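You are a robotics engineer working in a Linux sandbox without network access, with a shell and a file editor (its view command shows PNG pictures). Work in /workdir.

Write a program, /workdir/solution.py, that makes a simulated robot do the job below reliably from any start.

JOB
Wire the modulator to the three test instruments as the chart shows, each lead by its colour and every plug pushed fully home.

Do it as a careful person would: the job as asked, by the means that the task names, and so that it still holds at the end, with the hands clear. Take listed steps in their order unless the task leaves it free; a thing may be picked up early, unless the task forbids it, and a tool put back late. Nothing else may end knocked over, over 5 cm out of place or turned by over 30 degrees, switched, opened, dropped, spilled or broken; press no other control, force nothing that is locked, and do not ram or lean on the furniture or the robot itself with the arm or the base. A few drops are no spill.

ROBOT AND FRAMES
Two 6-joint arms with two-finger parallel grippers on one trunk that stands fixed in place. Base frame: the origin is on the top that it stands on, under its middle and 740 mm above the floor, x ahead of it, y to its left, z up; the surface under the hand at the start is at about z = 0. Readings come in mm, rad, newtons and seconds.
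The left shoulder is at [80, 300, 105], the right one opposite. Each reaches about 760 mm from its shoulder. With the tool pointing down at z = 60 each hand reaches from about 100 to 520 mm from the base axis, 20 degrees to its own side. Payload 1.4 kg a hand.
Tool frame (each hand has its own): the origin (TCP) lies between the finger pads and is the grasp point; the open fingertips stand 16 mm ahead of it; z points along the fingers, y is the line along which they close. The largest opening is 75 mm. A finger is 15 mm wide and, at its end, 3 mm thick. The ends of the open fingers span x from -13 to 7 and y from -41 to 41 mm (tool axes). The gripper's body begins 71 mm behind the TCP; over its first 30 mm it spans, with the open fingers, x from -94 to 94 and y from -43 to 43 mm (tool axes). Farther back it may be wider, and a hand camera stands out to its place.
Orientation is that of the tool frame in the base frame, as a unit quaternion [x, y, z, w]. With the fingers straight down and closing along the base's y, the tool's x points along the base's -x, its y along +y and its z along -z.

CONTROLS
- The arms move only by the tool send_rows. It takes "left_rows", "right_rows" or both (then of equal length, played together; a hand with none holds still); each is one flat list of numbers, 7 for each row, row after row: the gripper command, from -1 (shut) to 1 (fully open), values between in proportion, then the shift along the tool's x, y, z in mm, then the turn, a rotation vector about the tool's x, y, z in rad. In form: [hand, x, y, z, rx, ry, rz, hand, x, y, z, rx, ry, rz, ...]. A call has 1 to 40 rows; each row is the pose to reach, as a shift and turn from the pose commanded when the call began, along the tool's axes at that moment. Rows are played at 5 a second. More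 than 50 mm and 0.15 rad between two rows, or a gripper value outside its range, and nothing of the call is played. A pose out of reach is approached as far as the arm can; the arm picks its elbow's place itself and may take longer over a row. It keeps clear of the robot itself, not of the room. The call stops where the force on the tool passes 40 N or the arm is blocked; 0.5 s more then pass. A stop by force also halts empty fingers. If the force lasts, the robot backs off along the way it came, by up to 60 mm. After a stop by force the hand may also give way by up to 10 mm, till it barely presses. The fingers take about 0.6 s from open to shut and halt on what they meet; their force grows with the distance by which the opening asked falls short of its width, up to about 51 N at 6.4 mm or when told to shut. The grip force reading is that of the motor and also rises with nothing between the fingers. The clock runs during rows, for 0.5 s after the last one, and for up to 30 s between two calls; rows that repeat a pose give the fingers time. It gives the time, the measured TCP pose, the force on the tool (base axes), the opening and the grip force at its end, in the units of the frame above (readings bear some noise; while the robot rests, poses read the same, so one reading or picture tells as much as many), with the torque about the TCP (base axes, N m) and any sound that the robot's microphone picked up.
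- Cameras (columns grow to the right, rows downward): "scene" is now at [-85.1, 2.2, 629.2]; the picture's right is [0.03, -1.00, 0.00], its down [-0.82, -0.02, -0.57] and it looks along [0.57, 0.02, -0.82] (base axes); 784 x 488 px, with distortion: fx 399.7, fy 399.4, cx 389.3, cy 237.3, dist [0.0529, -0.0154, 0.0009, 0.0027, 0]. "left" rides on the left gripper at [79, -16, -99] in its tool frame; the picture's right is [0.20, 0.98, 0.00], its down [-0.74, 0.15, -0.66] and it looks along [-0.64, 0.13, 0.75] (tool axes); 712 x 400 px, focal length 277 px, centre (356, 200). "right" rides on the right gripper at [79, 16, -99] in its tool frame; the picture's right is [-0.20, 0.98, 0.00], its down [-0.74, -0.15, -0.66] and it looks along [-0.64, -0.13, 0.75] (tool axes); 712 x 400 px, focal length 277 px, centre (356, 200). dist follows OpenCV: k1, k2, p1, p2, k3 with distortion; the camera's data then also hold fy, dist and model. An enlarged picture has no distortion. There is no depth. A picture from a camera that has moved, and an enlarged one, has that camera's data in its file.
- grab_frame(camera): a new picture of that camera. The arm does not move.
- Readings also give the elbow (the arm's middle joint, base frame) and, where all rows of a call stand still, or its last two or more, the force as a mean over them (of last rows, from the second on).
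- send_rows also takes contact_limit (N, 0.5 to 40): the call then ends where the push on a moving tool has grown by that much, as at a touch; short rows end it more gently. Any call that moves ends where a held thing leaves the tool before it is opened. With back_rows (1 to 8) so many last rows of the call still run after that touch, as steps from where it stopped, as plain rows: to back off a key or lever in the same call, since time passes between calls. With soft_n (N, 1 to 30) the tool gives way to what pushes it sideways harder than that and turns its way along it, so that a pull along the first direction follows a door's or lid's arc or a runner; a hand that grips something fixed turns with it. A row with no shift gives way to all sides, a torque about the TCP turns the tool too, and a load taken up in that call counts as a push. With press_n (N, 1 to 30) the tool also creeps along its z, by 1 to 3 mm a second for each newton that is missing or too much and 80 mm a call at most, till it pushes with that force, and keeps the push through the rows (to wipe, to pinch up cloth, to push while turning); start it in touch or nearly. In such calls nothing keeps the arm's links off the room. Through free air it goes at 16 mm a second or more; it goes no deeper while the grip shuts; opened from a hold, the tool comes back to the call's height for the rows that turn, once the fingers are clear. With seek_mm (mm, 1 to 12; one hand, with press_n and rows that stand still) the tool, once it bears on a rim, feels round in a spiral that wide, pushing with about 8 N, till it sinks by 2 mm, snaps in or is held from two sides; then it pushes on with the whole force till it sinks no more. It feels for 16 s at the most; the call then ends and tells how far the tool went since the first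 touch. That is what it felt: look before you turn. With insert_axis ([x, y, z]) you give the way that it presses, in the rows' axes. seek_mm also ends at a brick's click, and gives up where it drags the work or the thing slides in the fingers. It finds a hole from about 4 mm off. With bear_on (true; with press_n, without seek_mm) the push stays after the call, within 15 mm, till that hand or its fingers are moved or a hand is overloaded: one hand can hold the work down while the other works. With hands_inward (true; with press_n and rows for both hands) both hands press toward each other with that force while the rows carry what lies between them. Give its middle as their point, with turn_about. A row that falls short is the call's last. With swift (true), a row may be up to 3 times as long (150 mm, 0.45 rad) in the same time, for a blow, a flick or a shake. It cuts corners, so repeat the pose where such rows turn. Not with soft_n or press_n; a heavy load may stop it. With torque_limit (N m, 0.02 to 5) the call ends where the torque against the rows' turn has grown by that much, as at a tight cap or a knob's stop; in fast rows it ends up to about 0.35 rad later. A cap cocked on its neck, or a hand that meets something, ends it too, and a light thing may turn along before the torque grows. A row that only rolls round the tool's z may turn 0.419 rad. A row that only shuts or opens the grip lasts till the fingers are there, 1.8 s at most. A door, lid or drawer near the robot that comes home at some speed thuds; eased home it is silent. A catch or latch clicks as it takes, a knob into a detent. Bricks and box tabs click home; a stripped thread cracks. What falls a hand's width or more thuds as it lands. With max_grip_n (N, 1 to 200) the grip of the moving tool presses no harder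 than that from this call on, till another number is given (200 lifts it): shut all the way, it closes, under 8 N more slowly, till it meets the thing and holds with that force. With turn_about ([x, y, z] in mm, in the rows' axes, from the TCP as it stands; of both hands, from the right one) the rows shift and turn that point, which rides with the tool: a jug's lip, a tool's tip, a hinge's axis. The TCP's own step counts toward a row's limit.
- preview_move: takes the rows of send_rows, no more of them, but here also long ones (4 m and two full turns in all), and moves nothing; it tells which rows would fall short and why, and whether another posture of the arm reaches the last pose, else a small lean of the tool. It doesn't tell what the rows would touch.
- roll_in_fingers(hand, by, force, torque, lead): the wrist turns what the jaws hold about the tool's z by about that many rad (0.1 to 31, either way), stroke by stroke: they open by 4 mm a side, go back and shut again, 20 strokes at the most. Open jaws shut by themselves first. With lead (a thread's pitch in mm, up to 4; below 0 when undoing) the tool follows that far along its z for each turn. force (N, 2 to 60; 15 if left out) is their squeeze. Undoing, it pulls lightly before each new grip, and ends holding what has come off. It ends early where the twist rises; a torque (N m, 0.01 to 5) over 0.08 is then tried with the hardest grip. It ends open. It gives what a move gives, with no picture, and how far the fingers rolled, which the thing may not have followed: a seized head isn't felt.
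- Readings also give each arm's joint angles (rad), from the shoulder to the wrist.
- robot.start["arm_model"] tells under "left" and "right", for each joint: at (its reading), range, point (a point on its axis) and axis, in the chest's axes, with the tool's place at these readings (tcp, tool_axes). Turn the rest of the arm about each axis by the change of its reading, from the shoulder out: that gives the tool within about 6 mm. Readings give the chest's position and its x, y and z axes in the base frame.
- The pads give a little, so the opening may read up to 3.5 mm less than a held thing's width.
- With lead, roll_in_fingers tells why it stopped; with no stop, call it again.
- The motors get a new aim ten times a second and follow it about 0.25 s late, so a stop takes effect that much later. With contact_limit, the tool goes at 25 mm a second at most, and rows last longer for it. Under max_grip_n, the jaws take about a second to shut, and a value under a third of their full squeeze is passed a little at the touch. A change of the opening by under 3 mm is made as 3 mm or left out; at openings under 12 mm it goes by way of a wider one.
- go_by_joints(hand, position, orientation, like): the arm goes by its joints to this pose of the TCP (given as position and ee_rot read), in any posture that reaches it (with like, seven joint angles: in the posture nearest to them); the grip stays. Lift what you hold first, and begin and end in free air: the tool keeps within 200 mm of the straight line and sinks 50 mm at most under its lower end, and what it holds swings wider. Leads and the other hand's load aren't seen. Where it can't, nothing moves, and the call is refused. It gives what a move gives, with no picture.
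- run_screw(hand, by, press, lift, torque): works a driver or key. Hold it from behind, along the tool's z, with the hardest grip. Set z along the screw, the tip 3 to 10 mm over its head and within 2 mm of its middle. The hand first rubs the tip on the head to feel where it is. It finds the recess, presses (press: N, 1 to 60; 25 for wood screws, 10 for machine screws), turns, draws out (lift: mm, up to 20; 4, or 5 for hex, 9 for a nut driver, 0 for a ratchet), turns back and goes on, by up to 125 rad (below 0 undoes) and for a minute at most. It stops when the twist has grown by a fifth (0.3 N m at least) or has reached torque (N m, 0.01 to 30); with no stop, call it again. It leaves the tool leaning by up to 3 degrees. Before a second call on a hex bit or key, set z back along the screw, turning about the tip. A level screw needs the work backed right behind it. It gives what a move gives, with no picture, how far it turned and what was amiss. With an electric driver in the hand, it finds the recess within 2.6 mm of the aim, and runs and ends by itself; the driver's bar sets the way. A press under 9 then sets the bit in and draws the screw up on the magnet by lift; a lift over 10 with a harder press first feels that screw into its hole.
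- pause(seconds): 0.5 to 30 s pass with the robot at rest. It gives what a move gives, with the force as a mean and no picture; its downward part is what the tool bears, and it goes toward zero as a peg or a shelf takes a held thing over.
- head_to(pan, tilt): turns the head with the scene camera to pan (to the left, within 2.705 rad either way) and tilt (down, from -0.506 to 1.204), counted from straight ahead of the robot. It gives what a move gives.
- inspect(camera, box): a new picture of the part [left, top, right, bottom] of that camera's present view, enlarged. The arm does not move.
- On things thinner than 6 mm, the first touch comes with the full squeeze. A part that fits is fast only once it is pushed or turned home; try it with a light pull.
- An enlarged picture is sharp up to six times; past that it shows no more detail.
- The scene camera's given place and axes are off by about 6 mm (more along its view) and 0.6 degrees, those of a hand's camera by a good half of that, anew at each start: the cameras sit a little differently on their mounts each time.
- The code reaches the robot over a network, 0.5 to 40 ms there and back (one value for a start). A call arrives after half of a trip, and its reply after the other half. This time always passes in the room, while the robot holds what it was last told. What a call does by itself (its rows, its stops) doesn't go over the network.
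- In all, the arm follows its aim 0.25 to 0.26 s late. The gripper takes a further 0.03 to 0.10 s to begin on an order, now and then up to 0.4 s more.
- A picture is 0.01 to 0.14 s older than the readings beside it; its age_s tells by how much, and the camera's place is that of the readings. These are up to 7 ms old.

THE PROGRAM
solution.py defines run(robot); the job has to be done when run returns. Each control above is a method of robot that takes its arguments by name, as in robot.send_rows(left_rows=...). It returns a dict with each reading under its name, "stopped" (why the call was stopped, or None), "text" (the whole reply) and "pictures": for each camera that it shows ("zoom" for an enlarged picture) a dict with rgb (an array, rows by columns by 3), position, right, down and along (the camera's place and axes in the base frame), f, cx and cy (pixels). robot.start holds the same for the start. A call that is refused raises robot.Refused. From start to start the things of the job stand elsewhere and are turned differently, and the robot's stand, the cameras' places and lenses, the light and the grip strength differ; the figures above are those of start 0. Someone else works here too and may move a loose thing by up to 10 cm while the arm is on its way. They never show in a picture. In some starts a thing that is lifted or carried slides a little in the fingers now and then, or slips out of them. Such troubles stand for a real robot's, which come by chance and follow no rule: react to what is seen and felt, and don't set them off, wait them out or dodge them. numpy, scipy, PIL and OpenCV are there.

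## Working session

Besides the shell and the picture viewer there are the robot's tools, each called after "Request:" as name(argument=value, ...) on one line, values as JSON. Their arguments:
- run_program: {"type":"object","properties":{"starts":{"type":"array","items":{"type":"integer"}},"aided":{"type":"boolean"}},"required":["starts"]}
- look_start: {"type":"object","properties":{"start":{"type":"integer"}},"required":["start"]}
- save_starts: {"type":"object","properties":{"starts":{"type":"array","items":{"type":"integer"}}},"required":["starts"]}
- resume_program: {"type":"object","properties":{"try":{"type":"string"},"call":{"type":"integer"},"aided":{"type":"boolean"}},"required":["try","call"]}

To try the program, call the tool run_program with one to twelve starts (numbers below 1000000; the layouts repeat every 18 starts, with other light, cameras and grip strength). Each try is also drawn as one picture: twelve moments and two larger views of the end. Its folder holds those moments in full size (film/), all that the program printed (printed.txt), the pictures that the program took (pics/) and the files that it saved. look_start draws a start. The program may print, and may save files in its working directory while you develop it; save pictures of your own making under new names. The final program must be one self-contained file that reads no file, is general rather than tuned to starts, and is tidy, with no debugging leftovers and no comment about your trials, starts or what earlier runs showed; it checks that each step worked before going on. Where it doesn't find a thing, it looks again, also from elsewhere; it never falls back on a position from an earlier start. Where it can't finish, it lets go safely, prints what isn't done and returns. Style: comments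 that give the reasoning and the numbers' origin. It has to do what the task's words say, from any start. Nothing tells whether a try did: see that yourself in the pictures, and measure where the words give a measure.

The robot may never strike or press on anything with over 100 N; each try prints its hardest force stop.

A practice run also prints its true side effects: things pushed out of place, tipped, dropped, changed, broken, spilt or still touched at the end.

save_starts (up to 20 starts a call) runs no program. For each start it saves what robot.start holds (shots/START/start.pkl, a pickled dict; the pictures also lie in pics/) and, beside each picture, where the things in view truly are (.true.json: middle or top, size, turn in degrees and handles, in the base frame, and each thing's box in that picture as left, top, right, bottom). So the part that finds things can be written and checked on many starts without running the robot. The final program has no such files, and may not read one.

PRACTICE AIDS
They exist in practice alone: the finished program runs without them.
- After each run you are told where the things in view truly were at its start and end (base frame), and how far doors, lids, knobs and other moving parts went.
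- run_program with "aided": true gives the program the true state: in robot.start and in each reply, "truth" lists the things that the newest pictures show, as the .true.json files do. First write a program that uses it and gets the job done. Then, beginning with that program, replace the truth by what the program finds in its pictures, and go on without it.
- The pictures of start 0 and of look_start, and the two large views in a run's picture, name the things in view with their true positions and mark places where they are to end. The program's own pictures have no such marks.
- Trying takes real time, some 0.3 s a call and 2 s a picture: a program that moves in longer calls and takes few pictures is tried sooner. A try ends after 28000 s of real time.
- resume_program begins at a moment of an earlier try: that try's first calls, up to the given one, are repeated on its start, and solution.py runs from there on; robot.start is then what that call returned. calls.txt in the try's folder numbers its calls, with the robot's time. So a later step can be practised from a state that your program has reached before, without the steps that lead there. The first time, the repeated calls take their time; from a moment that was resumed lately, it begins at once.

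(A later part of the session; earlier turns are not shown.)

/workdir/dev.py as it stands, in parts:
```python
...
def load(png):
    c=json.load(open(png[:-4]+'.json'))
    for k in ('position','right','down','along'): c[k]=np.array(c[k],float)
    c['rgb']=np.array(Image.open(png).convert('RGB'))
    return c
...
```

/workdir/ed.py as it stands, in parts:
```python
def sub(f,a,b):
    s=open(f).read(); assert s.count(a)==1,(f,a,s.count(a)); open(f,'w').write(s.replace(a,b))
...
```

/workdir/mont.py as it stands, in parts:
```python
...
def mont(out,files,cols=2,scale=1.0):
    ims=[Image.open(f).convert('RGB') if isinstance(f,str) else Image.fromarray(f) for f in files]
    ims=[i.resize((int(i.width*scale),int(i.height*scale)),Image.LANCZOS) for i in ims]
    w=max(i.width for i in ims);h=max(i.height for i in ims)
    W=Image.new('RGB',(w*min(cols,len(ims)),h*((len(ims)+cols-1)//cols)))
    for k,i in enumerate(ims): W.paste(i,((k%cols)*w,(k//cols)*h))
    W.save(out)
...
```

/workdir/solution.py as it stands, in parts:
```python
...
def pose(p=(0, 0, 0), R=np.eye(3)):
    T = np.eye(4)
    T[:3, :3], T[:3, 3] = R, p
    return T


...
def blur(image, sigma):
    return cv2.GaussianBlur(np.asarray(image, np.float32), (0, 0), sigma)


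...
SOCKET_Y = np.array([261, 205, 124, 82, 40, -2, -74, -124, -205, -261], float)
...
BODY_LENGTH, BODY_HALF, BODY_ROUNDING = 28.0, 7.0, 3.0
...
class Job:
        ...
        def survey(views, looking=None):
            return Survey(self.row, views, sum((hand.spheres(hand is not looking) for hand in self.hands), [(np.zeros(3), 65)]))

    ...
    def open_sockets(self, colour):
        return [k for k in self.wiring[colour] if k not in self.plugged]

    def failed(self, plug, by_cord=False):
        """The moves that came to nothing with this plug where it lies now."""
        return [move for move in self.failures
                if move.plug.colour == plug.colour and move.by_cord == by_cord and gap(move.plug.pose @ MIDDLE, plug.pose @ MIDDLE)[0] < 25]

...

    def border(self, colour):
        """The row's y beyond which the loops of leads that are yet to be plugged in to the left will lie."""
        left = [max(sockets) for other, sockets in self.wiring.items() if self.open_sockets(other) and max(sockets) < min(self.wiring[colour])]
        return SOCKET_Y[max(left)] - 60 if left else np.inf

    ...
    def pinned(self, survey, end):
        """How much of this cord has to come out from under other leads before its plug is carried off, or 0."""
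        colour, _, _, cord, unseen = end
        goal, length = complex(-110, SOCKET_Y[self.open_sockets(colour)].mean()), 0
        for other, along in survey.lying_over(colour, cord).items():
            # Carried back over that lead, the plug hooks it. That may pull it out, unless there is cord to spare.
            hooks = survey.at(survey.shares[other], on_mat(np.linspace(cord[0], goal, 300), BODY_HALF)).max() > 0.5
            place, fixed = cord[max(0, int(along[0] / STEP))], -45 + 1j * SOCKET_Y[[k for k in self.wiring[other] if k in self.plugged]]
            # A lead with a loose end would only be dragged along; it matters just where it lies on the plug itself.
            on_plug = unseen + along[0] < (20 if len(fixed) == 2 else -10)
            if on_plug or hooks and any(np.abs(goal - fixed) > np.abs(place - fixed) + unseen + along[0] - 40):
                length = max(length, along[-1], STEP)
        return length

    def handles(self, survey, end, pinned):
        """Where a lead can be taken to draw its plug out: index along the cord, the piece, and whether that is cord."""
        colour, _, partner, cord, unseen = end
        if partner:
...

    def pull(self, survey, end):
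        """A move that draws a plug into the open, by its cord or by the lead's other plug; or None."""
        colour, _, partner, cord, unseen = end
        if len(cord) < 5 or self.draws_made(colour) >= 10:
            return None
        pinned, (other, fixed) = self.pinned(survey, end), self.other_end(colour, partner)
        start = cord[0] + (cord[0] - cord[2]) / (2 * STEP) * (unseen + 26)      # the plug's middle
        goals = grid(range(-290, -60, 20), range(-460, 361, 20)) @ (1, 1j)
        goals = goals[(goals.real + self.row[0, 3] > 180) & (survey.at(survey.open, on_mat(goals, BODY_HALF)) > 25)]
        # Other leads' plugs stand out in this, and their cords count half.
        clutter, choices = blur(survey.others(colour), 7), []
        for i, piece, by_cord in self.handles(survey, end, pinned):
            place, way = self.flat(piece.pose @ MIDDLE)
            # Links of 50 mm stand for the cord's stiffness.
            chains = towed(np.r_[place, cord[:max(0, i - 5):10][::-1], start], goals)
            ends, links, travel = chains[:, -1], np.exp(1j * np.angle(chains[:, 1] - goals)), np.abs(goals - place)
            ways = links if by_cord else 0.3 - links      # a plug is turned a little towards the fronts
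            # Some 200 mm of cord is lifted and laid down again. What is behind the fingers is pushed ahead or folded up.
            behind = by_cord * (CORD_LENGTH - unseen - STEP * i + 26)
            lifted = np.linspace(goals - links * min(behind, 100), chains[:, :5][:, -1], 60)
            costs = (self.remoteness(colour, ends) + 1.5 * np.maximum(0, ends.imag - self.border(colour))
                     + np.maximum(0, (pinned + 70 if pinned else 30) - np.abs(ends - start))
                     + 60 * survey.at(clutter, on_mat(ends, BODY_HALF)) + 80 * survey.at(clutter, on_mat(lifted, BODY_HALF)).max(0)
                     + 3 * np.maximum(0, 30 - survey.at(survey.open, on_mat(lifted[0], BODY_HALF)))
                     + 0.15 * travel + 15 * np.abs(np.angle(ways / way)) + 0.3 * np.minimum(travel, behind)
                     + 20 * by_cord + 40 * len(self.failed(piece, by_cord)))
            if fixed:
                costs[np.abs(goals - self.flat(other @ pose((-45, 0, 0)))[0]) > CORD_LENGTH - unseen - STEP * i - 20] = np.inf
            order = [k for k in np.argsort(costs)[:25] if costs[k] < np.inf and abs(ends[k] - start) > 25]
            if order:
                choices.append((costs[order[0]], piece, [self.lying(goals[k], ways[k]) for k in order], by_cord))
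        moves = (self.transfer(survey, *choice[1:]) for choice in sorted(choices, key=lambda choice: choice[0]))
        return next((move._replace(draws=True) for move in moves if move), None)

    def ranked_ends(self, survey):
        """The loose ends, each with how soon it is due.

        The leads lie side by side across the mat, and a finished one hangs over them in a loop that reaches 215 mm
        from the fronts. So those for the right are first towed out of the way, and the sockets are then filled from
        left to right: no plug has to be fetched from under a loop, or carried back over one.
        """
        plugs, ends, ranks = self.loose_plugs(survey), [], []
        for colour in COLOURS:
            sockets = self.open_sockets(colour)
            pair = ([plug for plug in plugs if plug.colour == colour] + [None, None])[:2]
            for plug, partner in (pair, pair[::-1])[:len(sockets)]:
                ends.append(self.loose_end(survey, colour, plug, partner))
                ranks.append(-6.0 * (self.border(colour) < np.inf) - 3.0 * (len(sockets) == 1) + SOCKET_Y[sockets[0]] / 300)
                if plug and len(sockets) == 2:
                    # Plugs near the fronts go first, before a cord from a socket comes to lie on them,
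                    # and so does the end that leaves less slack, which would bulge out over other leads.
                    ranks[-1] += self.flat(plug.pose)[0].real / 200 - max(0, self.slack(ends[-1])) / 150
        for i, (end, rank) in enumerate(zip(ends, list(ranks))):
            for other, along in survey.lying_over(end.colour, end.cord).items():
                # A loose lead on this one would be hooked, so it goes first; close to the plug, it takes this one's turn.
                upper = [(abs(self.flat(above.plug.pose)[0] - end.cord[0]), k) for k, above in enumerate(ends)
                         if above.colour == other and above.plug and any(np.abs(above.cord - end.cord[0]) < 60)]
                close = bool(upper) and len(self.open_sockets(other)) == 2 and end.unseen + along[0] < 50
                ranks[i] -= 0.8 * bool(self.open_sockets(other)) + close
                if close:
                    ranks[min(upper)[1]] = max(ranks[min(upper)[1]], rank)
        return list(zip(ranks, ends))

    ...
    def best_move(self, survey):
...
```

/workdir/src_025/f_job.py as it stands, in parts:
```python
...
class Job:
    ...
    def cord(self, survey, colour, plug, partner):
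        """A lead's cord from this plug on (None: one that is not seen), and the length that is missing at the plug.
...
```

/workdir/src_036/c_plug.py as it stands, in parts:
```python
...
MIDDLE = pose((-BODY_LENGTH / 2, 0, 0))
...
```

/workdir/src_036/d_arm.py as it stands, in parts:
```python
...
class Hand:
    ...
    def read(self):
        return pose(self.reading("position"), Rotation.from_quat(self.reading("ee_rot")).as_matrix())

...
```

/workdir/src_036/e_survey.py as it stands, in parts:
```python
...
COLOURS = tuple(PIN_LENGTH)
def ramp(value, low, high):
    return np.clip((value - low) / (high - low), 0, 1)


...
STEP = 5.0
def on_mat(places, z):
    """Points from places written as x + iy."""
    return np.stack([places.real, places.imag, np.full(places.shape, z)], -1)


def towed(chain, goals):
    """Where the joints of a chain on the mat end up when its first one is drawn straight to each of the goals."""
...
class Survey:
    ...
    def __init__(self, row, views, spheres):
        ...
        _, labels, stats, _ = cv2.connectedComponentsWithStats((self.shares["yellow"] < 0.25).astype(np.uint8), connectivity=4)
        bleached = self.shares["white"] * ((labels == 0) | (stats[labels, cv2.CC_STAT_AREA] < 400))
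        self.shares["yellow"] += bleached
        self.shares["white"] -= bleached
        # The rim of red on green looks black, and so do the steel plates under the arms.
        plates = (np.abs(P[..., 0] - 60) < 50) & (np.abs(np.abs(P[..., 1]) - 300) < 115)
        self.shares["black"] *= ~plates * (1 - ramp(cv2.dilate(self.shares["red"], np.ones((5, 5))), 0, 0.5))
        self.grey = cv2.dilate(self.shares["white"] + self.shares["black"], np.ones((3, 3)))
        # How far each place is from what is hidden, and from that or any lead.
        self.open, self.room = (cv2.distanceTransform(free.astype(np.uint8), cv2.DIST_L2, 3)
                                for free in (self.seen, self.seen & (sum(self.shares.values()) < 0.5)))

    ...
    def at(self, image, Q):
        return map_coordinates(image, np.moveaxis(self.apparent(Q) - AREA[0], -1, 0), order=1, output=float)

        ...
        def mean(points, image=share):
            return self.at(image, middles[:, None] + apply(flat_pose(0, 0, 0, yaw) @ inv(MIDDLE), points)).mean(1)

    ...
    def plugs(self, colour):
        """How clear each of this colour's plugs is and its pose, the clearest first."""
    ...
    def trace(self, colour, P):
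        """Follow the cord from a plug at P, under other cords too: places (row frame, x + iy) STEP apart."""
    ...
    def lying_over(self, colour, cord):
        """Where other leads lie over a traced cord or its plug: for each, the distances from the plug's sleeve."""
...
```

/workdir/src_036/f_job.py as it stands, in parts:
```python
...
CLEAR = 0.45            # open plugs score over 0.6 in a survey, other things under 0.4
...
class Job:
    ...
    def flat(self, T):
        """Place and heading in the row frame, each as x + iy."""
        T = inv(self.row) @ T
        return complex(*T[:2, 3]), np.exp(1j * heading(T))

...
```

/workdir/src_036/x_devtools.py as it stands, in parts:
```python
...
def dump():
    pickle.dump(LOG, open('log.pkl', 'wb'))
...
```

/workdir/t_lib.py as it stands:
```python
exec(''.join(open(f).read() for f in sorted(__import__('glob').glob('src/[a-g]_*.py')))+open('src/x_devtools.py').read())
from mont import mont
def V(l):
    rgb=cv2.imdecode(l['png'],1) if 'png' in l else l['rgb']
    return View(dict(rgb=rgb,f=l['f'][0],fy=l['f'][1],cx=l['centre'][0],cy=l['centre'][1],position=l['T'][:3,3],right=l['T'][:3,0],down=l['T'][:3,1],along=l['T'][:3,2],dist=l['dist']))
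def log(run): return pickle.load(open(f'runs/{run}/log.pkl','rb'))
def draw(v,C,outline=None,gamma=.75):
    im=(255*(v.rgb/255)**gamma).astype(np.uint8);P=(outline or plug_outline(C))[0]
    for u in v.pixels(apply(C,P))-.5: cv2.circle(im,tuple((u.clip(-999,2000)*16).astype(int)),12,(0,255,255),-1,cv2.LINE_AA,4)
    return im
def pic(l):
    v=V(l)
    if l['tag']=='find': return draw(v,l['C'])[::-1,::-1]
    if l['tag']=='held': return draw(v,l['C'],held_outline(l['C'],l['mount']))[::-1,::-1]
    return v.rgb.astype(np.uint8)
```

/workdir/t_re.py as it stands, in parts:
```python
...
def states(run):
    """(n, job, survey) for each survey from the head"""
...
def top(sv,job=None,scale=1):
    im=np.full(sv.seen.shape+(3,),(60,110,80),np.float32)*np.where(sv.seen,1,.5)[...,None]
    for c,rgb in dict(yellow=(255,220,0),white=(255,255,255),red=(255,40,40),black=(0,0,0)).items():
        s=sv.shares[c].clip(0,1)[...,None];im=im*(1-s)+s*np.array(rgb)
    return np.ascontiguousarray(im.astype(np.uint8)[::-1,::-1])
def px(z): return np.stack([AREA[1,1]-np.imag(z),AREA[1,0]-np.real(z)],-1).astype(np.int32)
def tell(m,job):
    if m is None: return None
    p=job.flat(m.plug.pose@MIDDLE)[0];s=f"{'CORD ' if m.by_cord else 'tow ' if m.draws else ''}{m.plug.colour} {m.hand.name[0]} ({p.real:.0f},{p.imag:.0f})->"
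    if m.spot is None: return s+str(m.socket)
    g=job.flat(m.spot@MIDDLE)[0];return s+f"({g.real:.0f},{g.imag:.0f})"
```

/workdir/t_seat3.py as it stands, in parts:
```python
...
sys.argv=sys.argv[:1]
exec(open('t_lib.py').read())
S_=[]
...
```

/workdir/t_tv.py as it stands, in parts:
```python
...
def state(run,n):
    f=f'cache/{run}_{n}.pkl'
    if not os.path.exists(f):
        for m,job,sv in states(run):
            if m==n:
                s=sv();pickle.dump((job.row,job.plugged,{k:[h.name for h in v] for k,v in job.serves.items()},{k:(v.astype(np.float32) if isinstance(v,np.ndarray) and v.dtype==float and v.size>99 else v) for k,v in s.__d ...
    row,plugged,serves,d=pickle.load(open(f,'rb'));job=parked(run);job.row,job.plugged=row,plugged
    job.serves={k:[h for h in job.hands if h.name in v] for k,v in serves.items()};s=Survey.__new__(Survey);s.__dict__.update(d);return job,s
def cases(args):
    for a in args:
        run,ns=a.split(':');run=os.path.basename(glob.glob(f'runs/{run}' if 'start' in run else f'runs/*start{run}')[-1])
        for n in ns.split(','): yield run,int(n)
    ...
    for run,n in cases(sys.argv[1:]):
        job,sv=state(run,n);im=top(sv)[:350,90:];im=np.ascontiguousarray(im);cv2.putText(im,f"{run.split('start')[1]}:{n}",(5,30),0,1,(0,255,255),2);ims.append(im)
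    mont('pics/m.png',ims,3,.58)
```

View /workdir/pics/m.png

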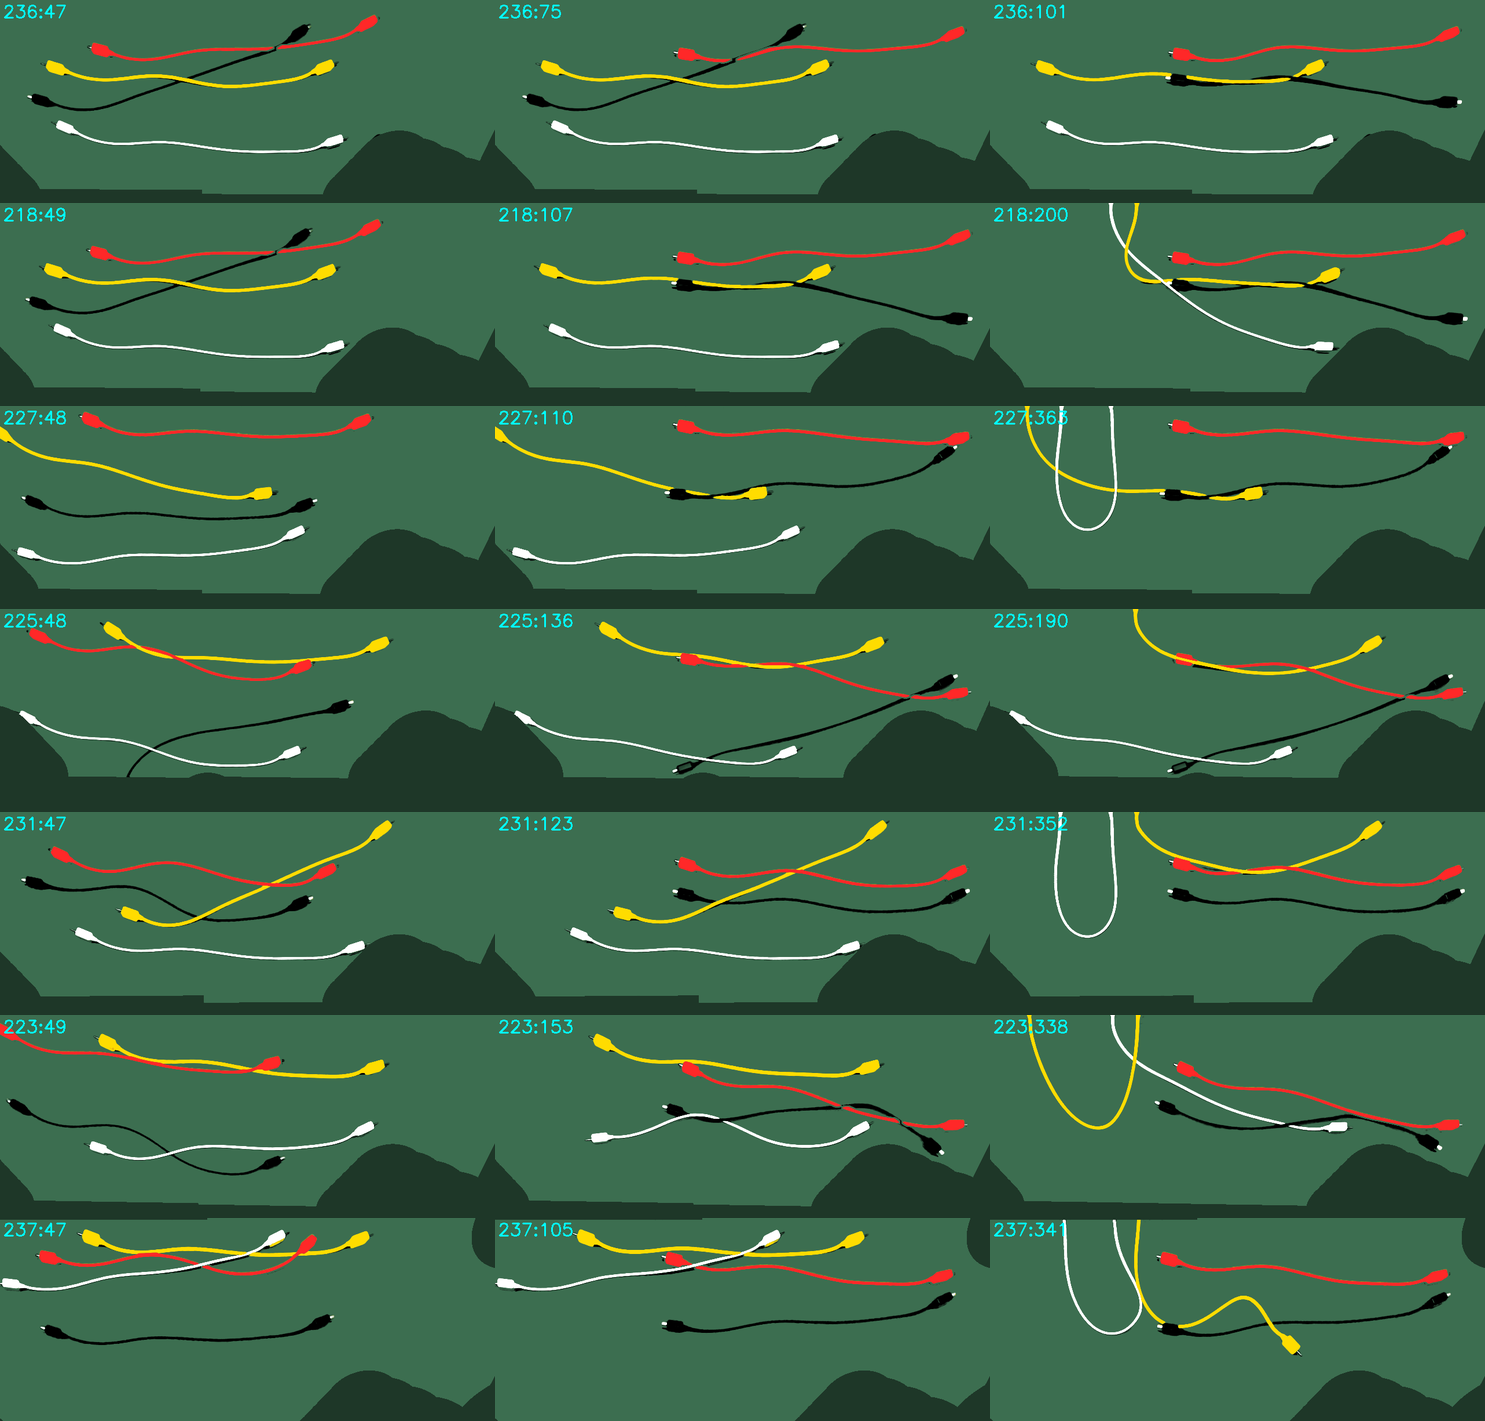

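```bash
cd /workdir && cat > t_tows.py <<'E'
# before/after traces of the opening tows
exec(open('t_tv.py').read().split("if __name__=='__main__':\n    ims")[0])
from multiprocessing import Pool
def leads(job,sv):
    d={}
    for c in ('red','black'):
        P=[P for cl,P in sv.plugs(c) if cl>CLEAR][:2]
        if len(P)==2:
            P.sort(key=lambda P:P[1,3]);cord=sv.trace(c,P[0])
            if len(cord)>70: d[c]=np.r_[job.flat(P[0]@MIDDLE)[0],cord[:80],job.flat(P[1]@MIDDLE)[0]],job.flat(P[0])[1]
    return d
def one(run):
    out=[];last=None
    for n,job,sv in islice(states(run),3):
        if job.plugged: break
        _,s=state(run,n);d=leads(job,s)
        if last:
            for c in d:
                if c in last[1] and abs(d[c][0][0]-last[1][c][0][0])>60: out.append((run,last[0],n,c,last[1][c],d[c]))
        last=n,d
    return out
if __name__=='__main__':
    runs=[os.path.basename(d) for p in sys.argv[1:] for d in sorted(glob.glob(f'runs/{p}*'))]
    with Pool(2) as P: R=sum(P.map(one,runs),[])
    pickle.dump(R,open('tows.pkl','wb'));print(len(R))
E
time python3 t_tows.py 034 035 036 037
cat > t_tows2.py <<'E'
exec(open('t_lib.py').read())
R=pickle.load(open('tows.pkl','rb'));ims=[];E={}
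def resample(c,n=19):
    s=np.r_[0,np.cumsum(np.abs(np.diff(c)))];t=np.linspace(0,s[-1],n);return np.interp(t,s,c.real)+1j*np.interp(t,s,c.imag)
for run,n0,n1,col,(a,wa),(b,wb) in R:
    if abs(b[0]-b[-1])<420: continue
    ch=resample(towed(resample(a,10),np.array([b[0]]))[0]);line=np.linspace(ch[0],ch[-1],19);B=resample(b)
    for w in (0,.25,.5,.75,1): E.setdefault(w,[]).append((B-(ch+w*(line-ch))).real)
    im=np.full((200,560,3),255,np.uint8);p=lambda z:np.stack([300-z.imag,-z.real],-1)*.7
    for z,c in ((a,(180,180,180)),(ch,(0,0,255)),(b,(255,0,0))): cv2.polylines(im,[p(z).astype(np.int32)],False,c,2,cv2.LINE_AA)
    cv2.putText(im,run[-3:]+col[0],(3,15),0,.5,(0,0,0));ims.append(im)
for w,e in E.items(): print(w,len(e),np.sqrt((np.array(e)**2).mean(0)).round()[::2])
mont('pics/m.png',ims[-32:],4,.65)
E
python3 t_tows2.py
```

```text
77
0 76 [ 0. 18. 23. 23. 19. 18. 20. 17. 16. 22.]
0.25 76 [ 0. 17. 22. 21. 16. 15. 17. 15. 15. 22.]
0.5 76 [ 0. 17. 20. 20. 14. 13. 15. 14. 14. 22.]
0.75 76 [ 0. 16. 20. 19. 13. 11. 14. 12. 13. 22.]
1 76 [ 0. 15. 19. 19. 13. 11. 13. 11. 12. 22.]
real	2m38.145s
user	4m51.148s
sys	0m4.163s
```

View /workdir/pics/m.png

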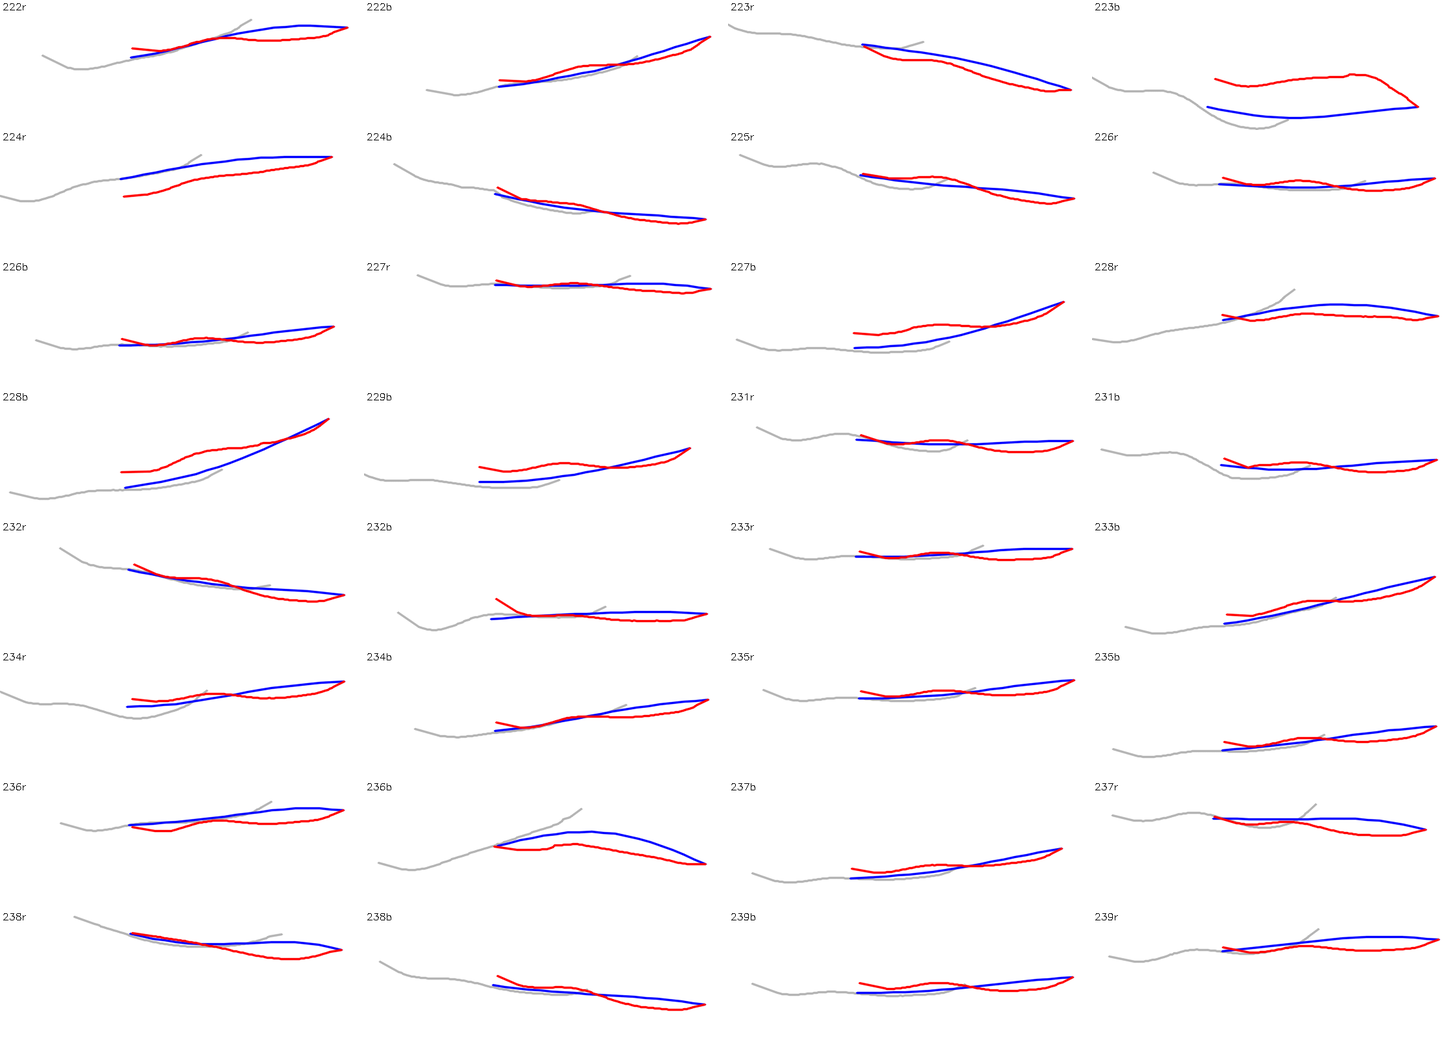

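```bash
cd /workdir && cat > t_tows3.py <<'E'
exec(open('t_lib.py').read())
R=pickle.load(open('tows.pkl','rb'));E={}
def resample(c,n=19):
    s=np.r_[0,np.cumsum(np.abs(np.diff(c)))];t=np.linspace(0,s[-1],n);return np.interp(t,s,c.real)+1j*np.interp(t,s,c.imag)
for run,n0,n1,col,(a,wa),(b,wb) in R:
    if abs(b[0]-b[-1])<420: continue
    A,B=resample(a),resample(b);g=np.array([b[0]])
    for n in (2,3,4,10):
        ch=towed(resample(a,n),g)[0];E.setdefault(f'line{n}',[]).append(B-np.linspace(ch[0],ch[-1],19))
    for k in (10,12,14,16,18):
        ch=towed(A[[0,k]],g)[0];rot=np.exp(1j*np.angle((ch[1]-ch[0])/(A[k]-A[0])));E.setdefault(f'rigid{k}',[]).append(B-(g[0]+(A-A[0])*rot))
    for k in (.5,.6,.7,.8,1):
        ch=towed(np.array([A[0],A[0]+k*(A[-1]-A[0])]),g)[0];rot=np.exp(1j*np.angle((ch[1]-ch[0])/(A[-1]-A[0])));E.setdefault(f'rod{k}',[]).append(B-(g[0]+(A-A[0])*rot))
        E.setdefault(f'rodline{k}',[]).append(B-(g[0]+np.linspace(0,A[-1]-A[0],19)*rot))
for w,e in E.items():
    e=np.array(e).real;print(f'{w:10}',np.sqrt((e**2).mean(0)).round()[::2],np.median(np.abs(e),0).round()[::2],e.mean(0).round()[::2])
E
python3 t_tows3.py
```

```text
line2      [ 0. 17. 23. 24. 20. 15. 14. 17. 18. 13.] [ 0. 18. 23. 24. 20. 12. 10. 16. 17.  7.] [  0. -16. -19. -19. -14.  -6.  -4. -12. -13.  -2.]
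line3      [ 0. 17. 21. 22. 17. 12. 11. 13. 13. 13.] [ 0. 17. 21. 21. 15.  7.  5.  9. 10.  6.] [  0. -15. -18. -17. -12.  -3.  -0.  -7.  -8.   5.]
line4      [ 0. 16. 20. 21. 16. 11. 11. 11. 11. 16.] [ 0. 16. 20. 19. 13.  5.  4.  7.  8.  9.] [  0. -15. -17. -16. -10.  -0.   3.  -3.  -4.   9.]
line10     [ 0. 15. 19. 19. 13. 11. 13. 11. 12. 22.] [ 0. 16. 18. 17. 10.  4.  8.  4.  5. 15.] [  0. -14. -15. -13.  -7.   3.   7.   2.   3.  16.]
rigid10    [ 0.  8. 13. 14. 11. 11. 13. 18. 26. 37.] [ 0.  3.  5.  6.  5.  4.  6. 12. 15. 22.] [  0.   1.   2.   1.   0.  -0.  -1.  -7. -16. -26.]
rigid12    [ 0.  8. 14. 15. 12. 11. 11. 12. 18. 27.] [ 0.  3.  5.  6.  4.  5.  6.  7. 11. 17.] [  0.   2.   3.   3.   3.   4.   3.  -1. -10. -19.]
rigid14    [ 0.  8. 14. 15. 13. 13. 12. 10. 14. 22.] [ 0.  3.  5.  6.  4.  4.  4.  6.  9. 17.] [  0.   2.   3.   4.   4.   5.   4.  -0.  -8. -17.]
rigid16    [ 0.  9. 15. 17. 16. 16. 16. 13. 11. 16.] [ 0.  3.  5.  5.  4.  5.  6.  4.  7. 12.] [  0.   3.   5.   6.   7.   8.   8.   5.  -3. -11.]
rigid18    [ 0.  9. 16. 19. 19. 21. 22. 19. 14. 13.] [0. 3. 5. 4. 5. 8. 9. 8. 5. 7.] [ 0.  4.  7.  9. 11. 13. 15. 12.  6. -2.]
rod0.5     [ 0.  8. 14. 16. 15. 17. 18. 19. 20. 26.] [ 0.  2.  3.  5.  8. 12. 13. 11. 14. 20.] [ 0.  3.  6.  7.  9. 11. 11.  8.  1. -6.]
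rodline0.5 [ 0. 18. 23. 25. 21. 16. 17. 24. 27. 26.] [ 0. 18. 22. 23. 17. 12. 13. 16. 18. 20.] [  0. -16. -20. -21. -17.  -9.  -8. -16. -17.  -6.]
rod0.6     [ 0.  8. 14. 16. 15. 16. 18. 16. 16. 20.] [ 0.  2.  3.  3.  7. 10. 13. 10.  9. 17.] [ 0.  3.  6.  8.  9. 11. 12.  9.  2. -5.]
rodline0.6 [ 0. 18. 23. 24. 20. 14. 14. 20. 23. 20.] [ 0. 18. 22. 23. 17. 10. 10. 17. 17. 17.] [  0. -16. -20. -21. -16.  -8.  -7. -15. -16.  -5.]
rod0.7     [ 0.  9. 15. 17. 16. 17. 18. 16. 13. 16.] [ 0.  2.  3.  2.  6. 10. 12. 10.  6. 11.] [ 0.  3.  6.  8. 10. 12. 13. 10.  3. -4.]
rodline0.7 [ 0. 17. 23. 24. 20. 14. 13. 18. 20. 16.] [ 0. 18. 22. 23. 18. 10.  9. 16. 17. 11.] [  0. -16. -20. -20. -16.  -8.  -6. -14. -15.  -4.]
rod0.8     [ 0.  9. 15. 17. 17. 18. 19. 16. 12. 13.] [ 0.  3.  4.  3.  6.  9. 11.  9.  6.  7.] [ 0.  4.  7.  9. 10. 12. 14. 11.  4. -3.]
rodline0.8 [ 0. 17. 23. 24. 20. 14. 12. 17. 18. 13.] [ 0. 18. 22. 23. 18. 10.  8. 16. 17.  7.] [  0. -16. -20. -20. -15.  -7.  -5. -13. -15.  -3.]
rod1       [ 0.  9. 16. 19. 19. 21. 22. 19. 14. 13.] [0. 3. 5. 4. 5. 8. 9. 8. 5. 7.] [ 0.  4.  7.  9. 11. 13. 15. 12.  6. -2.]
rodline1   [ 0. 17. 23. 24. 20. 15. 14. 17. 18. 13.] [ 0. 18. 23. 24. 20. 12. 10. 16. 17.  7.] [  0. -16. -19. -19. -14.  -6.  -4. -12. -13.  -2.]
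```

```bash
cd /workdir && cp solution.py solution_036.py && python3 - <<'E'
exec(open('ed.py').read())
sub(J,'''    def border(self, colour):
        """The row's y beyond which the loops of leads that are yet to be plugged in to the left will lie."""
        left = [max(sockets) for other, sockets in self.wiring.items() if self.open_sockets(other) and max(sockets) < min(self.wiring[colour])]
''','''    def precedes(self, colour, other):
        """Whether a lead is still to be plugged in, and wholly to the left of the other."""
        return bool(self.open_sockets(colour)) and max(self.wiring[colour]) < min(self.wiring[other])

    def border(self, colour):
        """The row's y beyond which the loops of the leads that precede this one will lie."""
        left = [max(self.wiring[other]) for other in COLOURS if self.precedes(other, colour)]
''')
sub(J,'''                length = max(length, along[-1], STEP)
        return length
''','''                length = max(length, along[-1], STEP)
            elif hooks and self.precedes(colour, other):
                # Hooked close behind the plug, that lead would hold this cord against the fingers.
                length = max([length] + [max(at, STEP) for at in along if unseen + at < 130])
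        return length
''')
sub(J,'''    def pull(self, survey, end):
''','''    def tangling(self, survey, end, shape, goals, ends):
        """For each goal, how badly a stretch of cord would lie with other leads once its first point is drawn there."""
        # The springy cord keeps its bends, which flatten as far as it is stretched.
        bends = (shape - np.linspace(shape[0], shape[-1], len(shape)))[:, None] * np.conj((shape[-1] - shape[0]) / (ends - goals))
        laid, upper, harm = np.linspace(goals, ends, len(shape)) + bends, survey.lying_over(end.colour, end.cord), 0.0
        for other in COLOURS:
            near = survey.near[other]
            touches = np.flatnonzero(survey.at(near, on_mat(shape, BODY_HALF)) > 0.3)
            if other in upper and len(touches):
                # Swung across a lead that lies over it, it would be twisted with that lead.
                harm += 2 * survey.at(near, on_mat(np.linspace(shape[max(0, touches[0] - 3)], goals, 80), BODY_HALF)).max(0)
            elif self.precedes(other, end.colour):
                harm += survey.at(near, on_mat(laid, BODY_HALF)).max(0)
        return harm

    def pull(self, survey, end):
''')
sub(J,'''range(-290, -60, 20), range(-460, 361, 20)''','''range(-290, -40, 20), range(-460, 361, 20)''')
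sub(J,'''            chains = towed(np.r_[place, cord[:max(0, i - 5):10][::-1], start], goals)
''','''            chains = towed(np.r_[place, cord[:max(0, i - 5):10][::-1], start], goals)
            shape = np.r_[np.linspace(place, cord[:i][-1], 5), cord[:i][::-1], np.linspace(cord[0], start, 5)]
''')
sub(J,'''                     + 20 * by_cord + 40 * len(self.failed(piece, by_cord)))''','''                     + 70 * self.tangling(survey, end, shape, goals, ends) + 20 * by_cord + 40 * len(self.failed(piece, by_cord)))''')
sub(J,'''                close = bool(upper) and len(self.open_sockets(other)) == 2 and end.unseen + along[0] < 50
''','''                close = (bool(upper) and len(self.open_sockets(other)) == 2 and end.unseen + along[0] < 50
                         and not self.precedes(end.colour, other))
''')
sub('src/e_survey.py','''        # How far each place is from what is hidden''','''        # Full on a lead, and fading out over the 14 mm by which a drawn cord may land off its course.
        self.near = {colour: ramp(blur(share, 6), 0.02, 0.25) for colour, share in self.shares.items()}
        # How far each place is from what is hidden''')
E
cat > t_pl.py <<'E'
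# planned move on cached states, drawn
exec(open('t_tv.py').read().split("if __name__=='__main__':\n    ims")[0])
from multiprocessing import Pool
def one(c):
    run,n=c;job,sv=state(run,n)
    sv.near={colour: ramp(blur(share, 6), 0.02, 0.25) for colour, share in sv.shares.items()}
    calls=[];t0=job.tangling
    job.tangling=lambda s,e,shape,g,ends:(calls.append((e.colour,shape,g,ends)),t0(s,e,shape,g,ends))[1]
    t=time.process_time();m=job.best_move(sv);t=time.process_time()-t;im=top(sv)
    if m:
        p=job.flat(m.plug.pose@MIDDLE)[0];g=job.flat(m.spot@MIDDLE)[0] if m.spot is not None else 1j*SOCKET_Y[m.socket]-10
        cv2.arrowedLine(im,tuple(px(p)),tuple(px(g)),(0,255,255),2,tipLength=.05)
        for col,shape,G,ends in calls[::-1]:
            if m.draws and abs(shape[0]-p)<1:
                k=np.argmin(abs(G-g));b=(shape-np.linspace(shape[0],shape[-1],len(shape)))*np.conj((shape[-1]-shape[0])/(ends[k]-G[k]))
                cv2.polylines(im,[px(np.linspace(G[k],ends[k],len(shape))+b)],False,(255,0,255),3);break
    im=np.ascontiguousarray(im[:350,90:]);cv2.putText(im,f"{run.split('start')[1]}:{n}",(5,340),0,1,(0,255,255),2)
    return f"{run[-3:]}:{n} {t:.1f}s {tell(m,job)}",im
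if __name__=='__main__':
    with Pool(2) as P: R=P.map(one,list(cases(sys.argv[1:])))
    print('; '.join(r[0] for r in R));mont('pics/m.png',[r[1] for r in R],3,.58)
E
time python3 t_pl.py 216:46,76,278 236:47,75,324 227:48,71,363 223:49,86,338 220:48,172,238 229:124,176,326 232:46,79,253 230:47,126,303
```

```text
216:46 3.6s tow red r (-89,-153)->(-170,-460); 216:76 3.0s tow black r (-120,-275)->(-230,-440); 216:278 1.5s CORD yellow l (-101,101)->(-90,220); 236:47 1.6s tow red r (-48,-297)->(-50,-460); 236:75 1.9s tow black r (-64,-177)->(-50,-440); 236:324 1.1s yellow l (-127,-246)->0; 227:48 1.0s CORD red r (-57,-224)->(-50,-400); 227:71 2.0s tow black r (-180,-186)->(-150,-440); 227:363 1.2s CORD yellow l (-155,68)->(-210,120); 223:49 2.0s tow red r (-92,-129)->(-190,-460); 223:86 1.6s CORD black r (-199,173)->(-190,-120); 223:338 1.2s CORD white l (-128,15)->(-110,160); 220:48 1.9s tow red r (-54,-325)->(-170,-460); 220:172 2.7s white l (-284,-132)->2; 220:238 1.1s white l (-206,378)->1; 229:124 2.0s yellow l (-86,309)->0; 229:176 3.1s white l (-225,239)->(-150,250); 229:326 1.4s CORD yellow l (-88,42)->(-150,220); 232:46 2.7s tow red r (-143,-294)->(-110,-460); 232:79 2.3s tow black r (-191,-230)->(-210,-460); 232:253 2.2s CORD white l (-180,37)->(-230,220); 230:47 2.1s CORD red r (-56,187)->(-150,0); 230:126 2.1s tow yellow r (-69,-308)->(-50,-460); 230:303 2.1s CORD white r (-136,-32)->(-170,80)
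real	0m34.259s
user	1m2.338s
sys	0m0.600s
```

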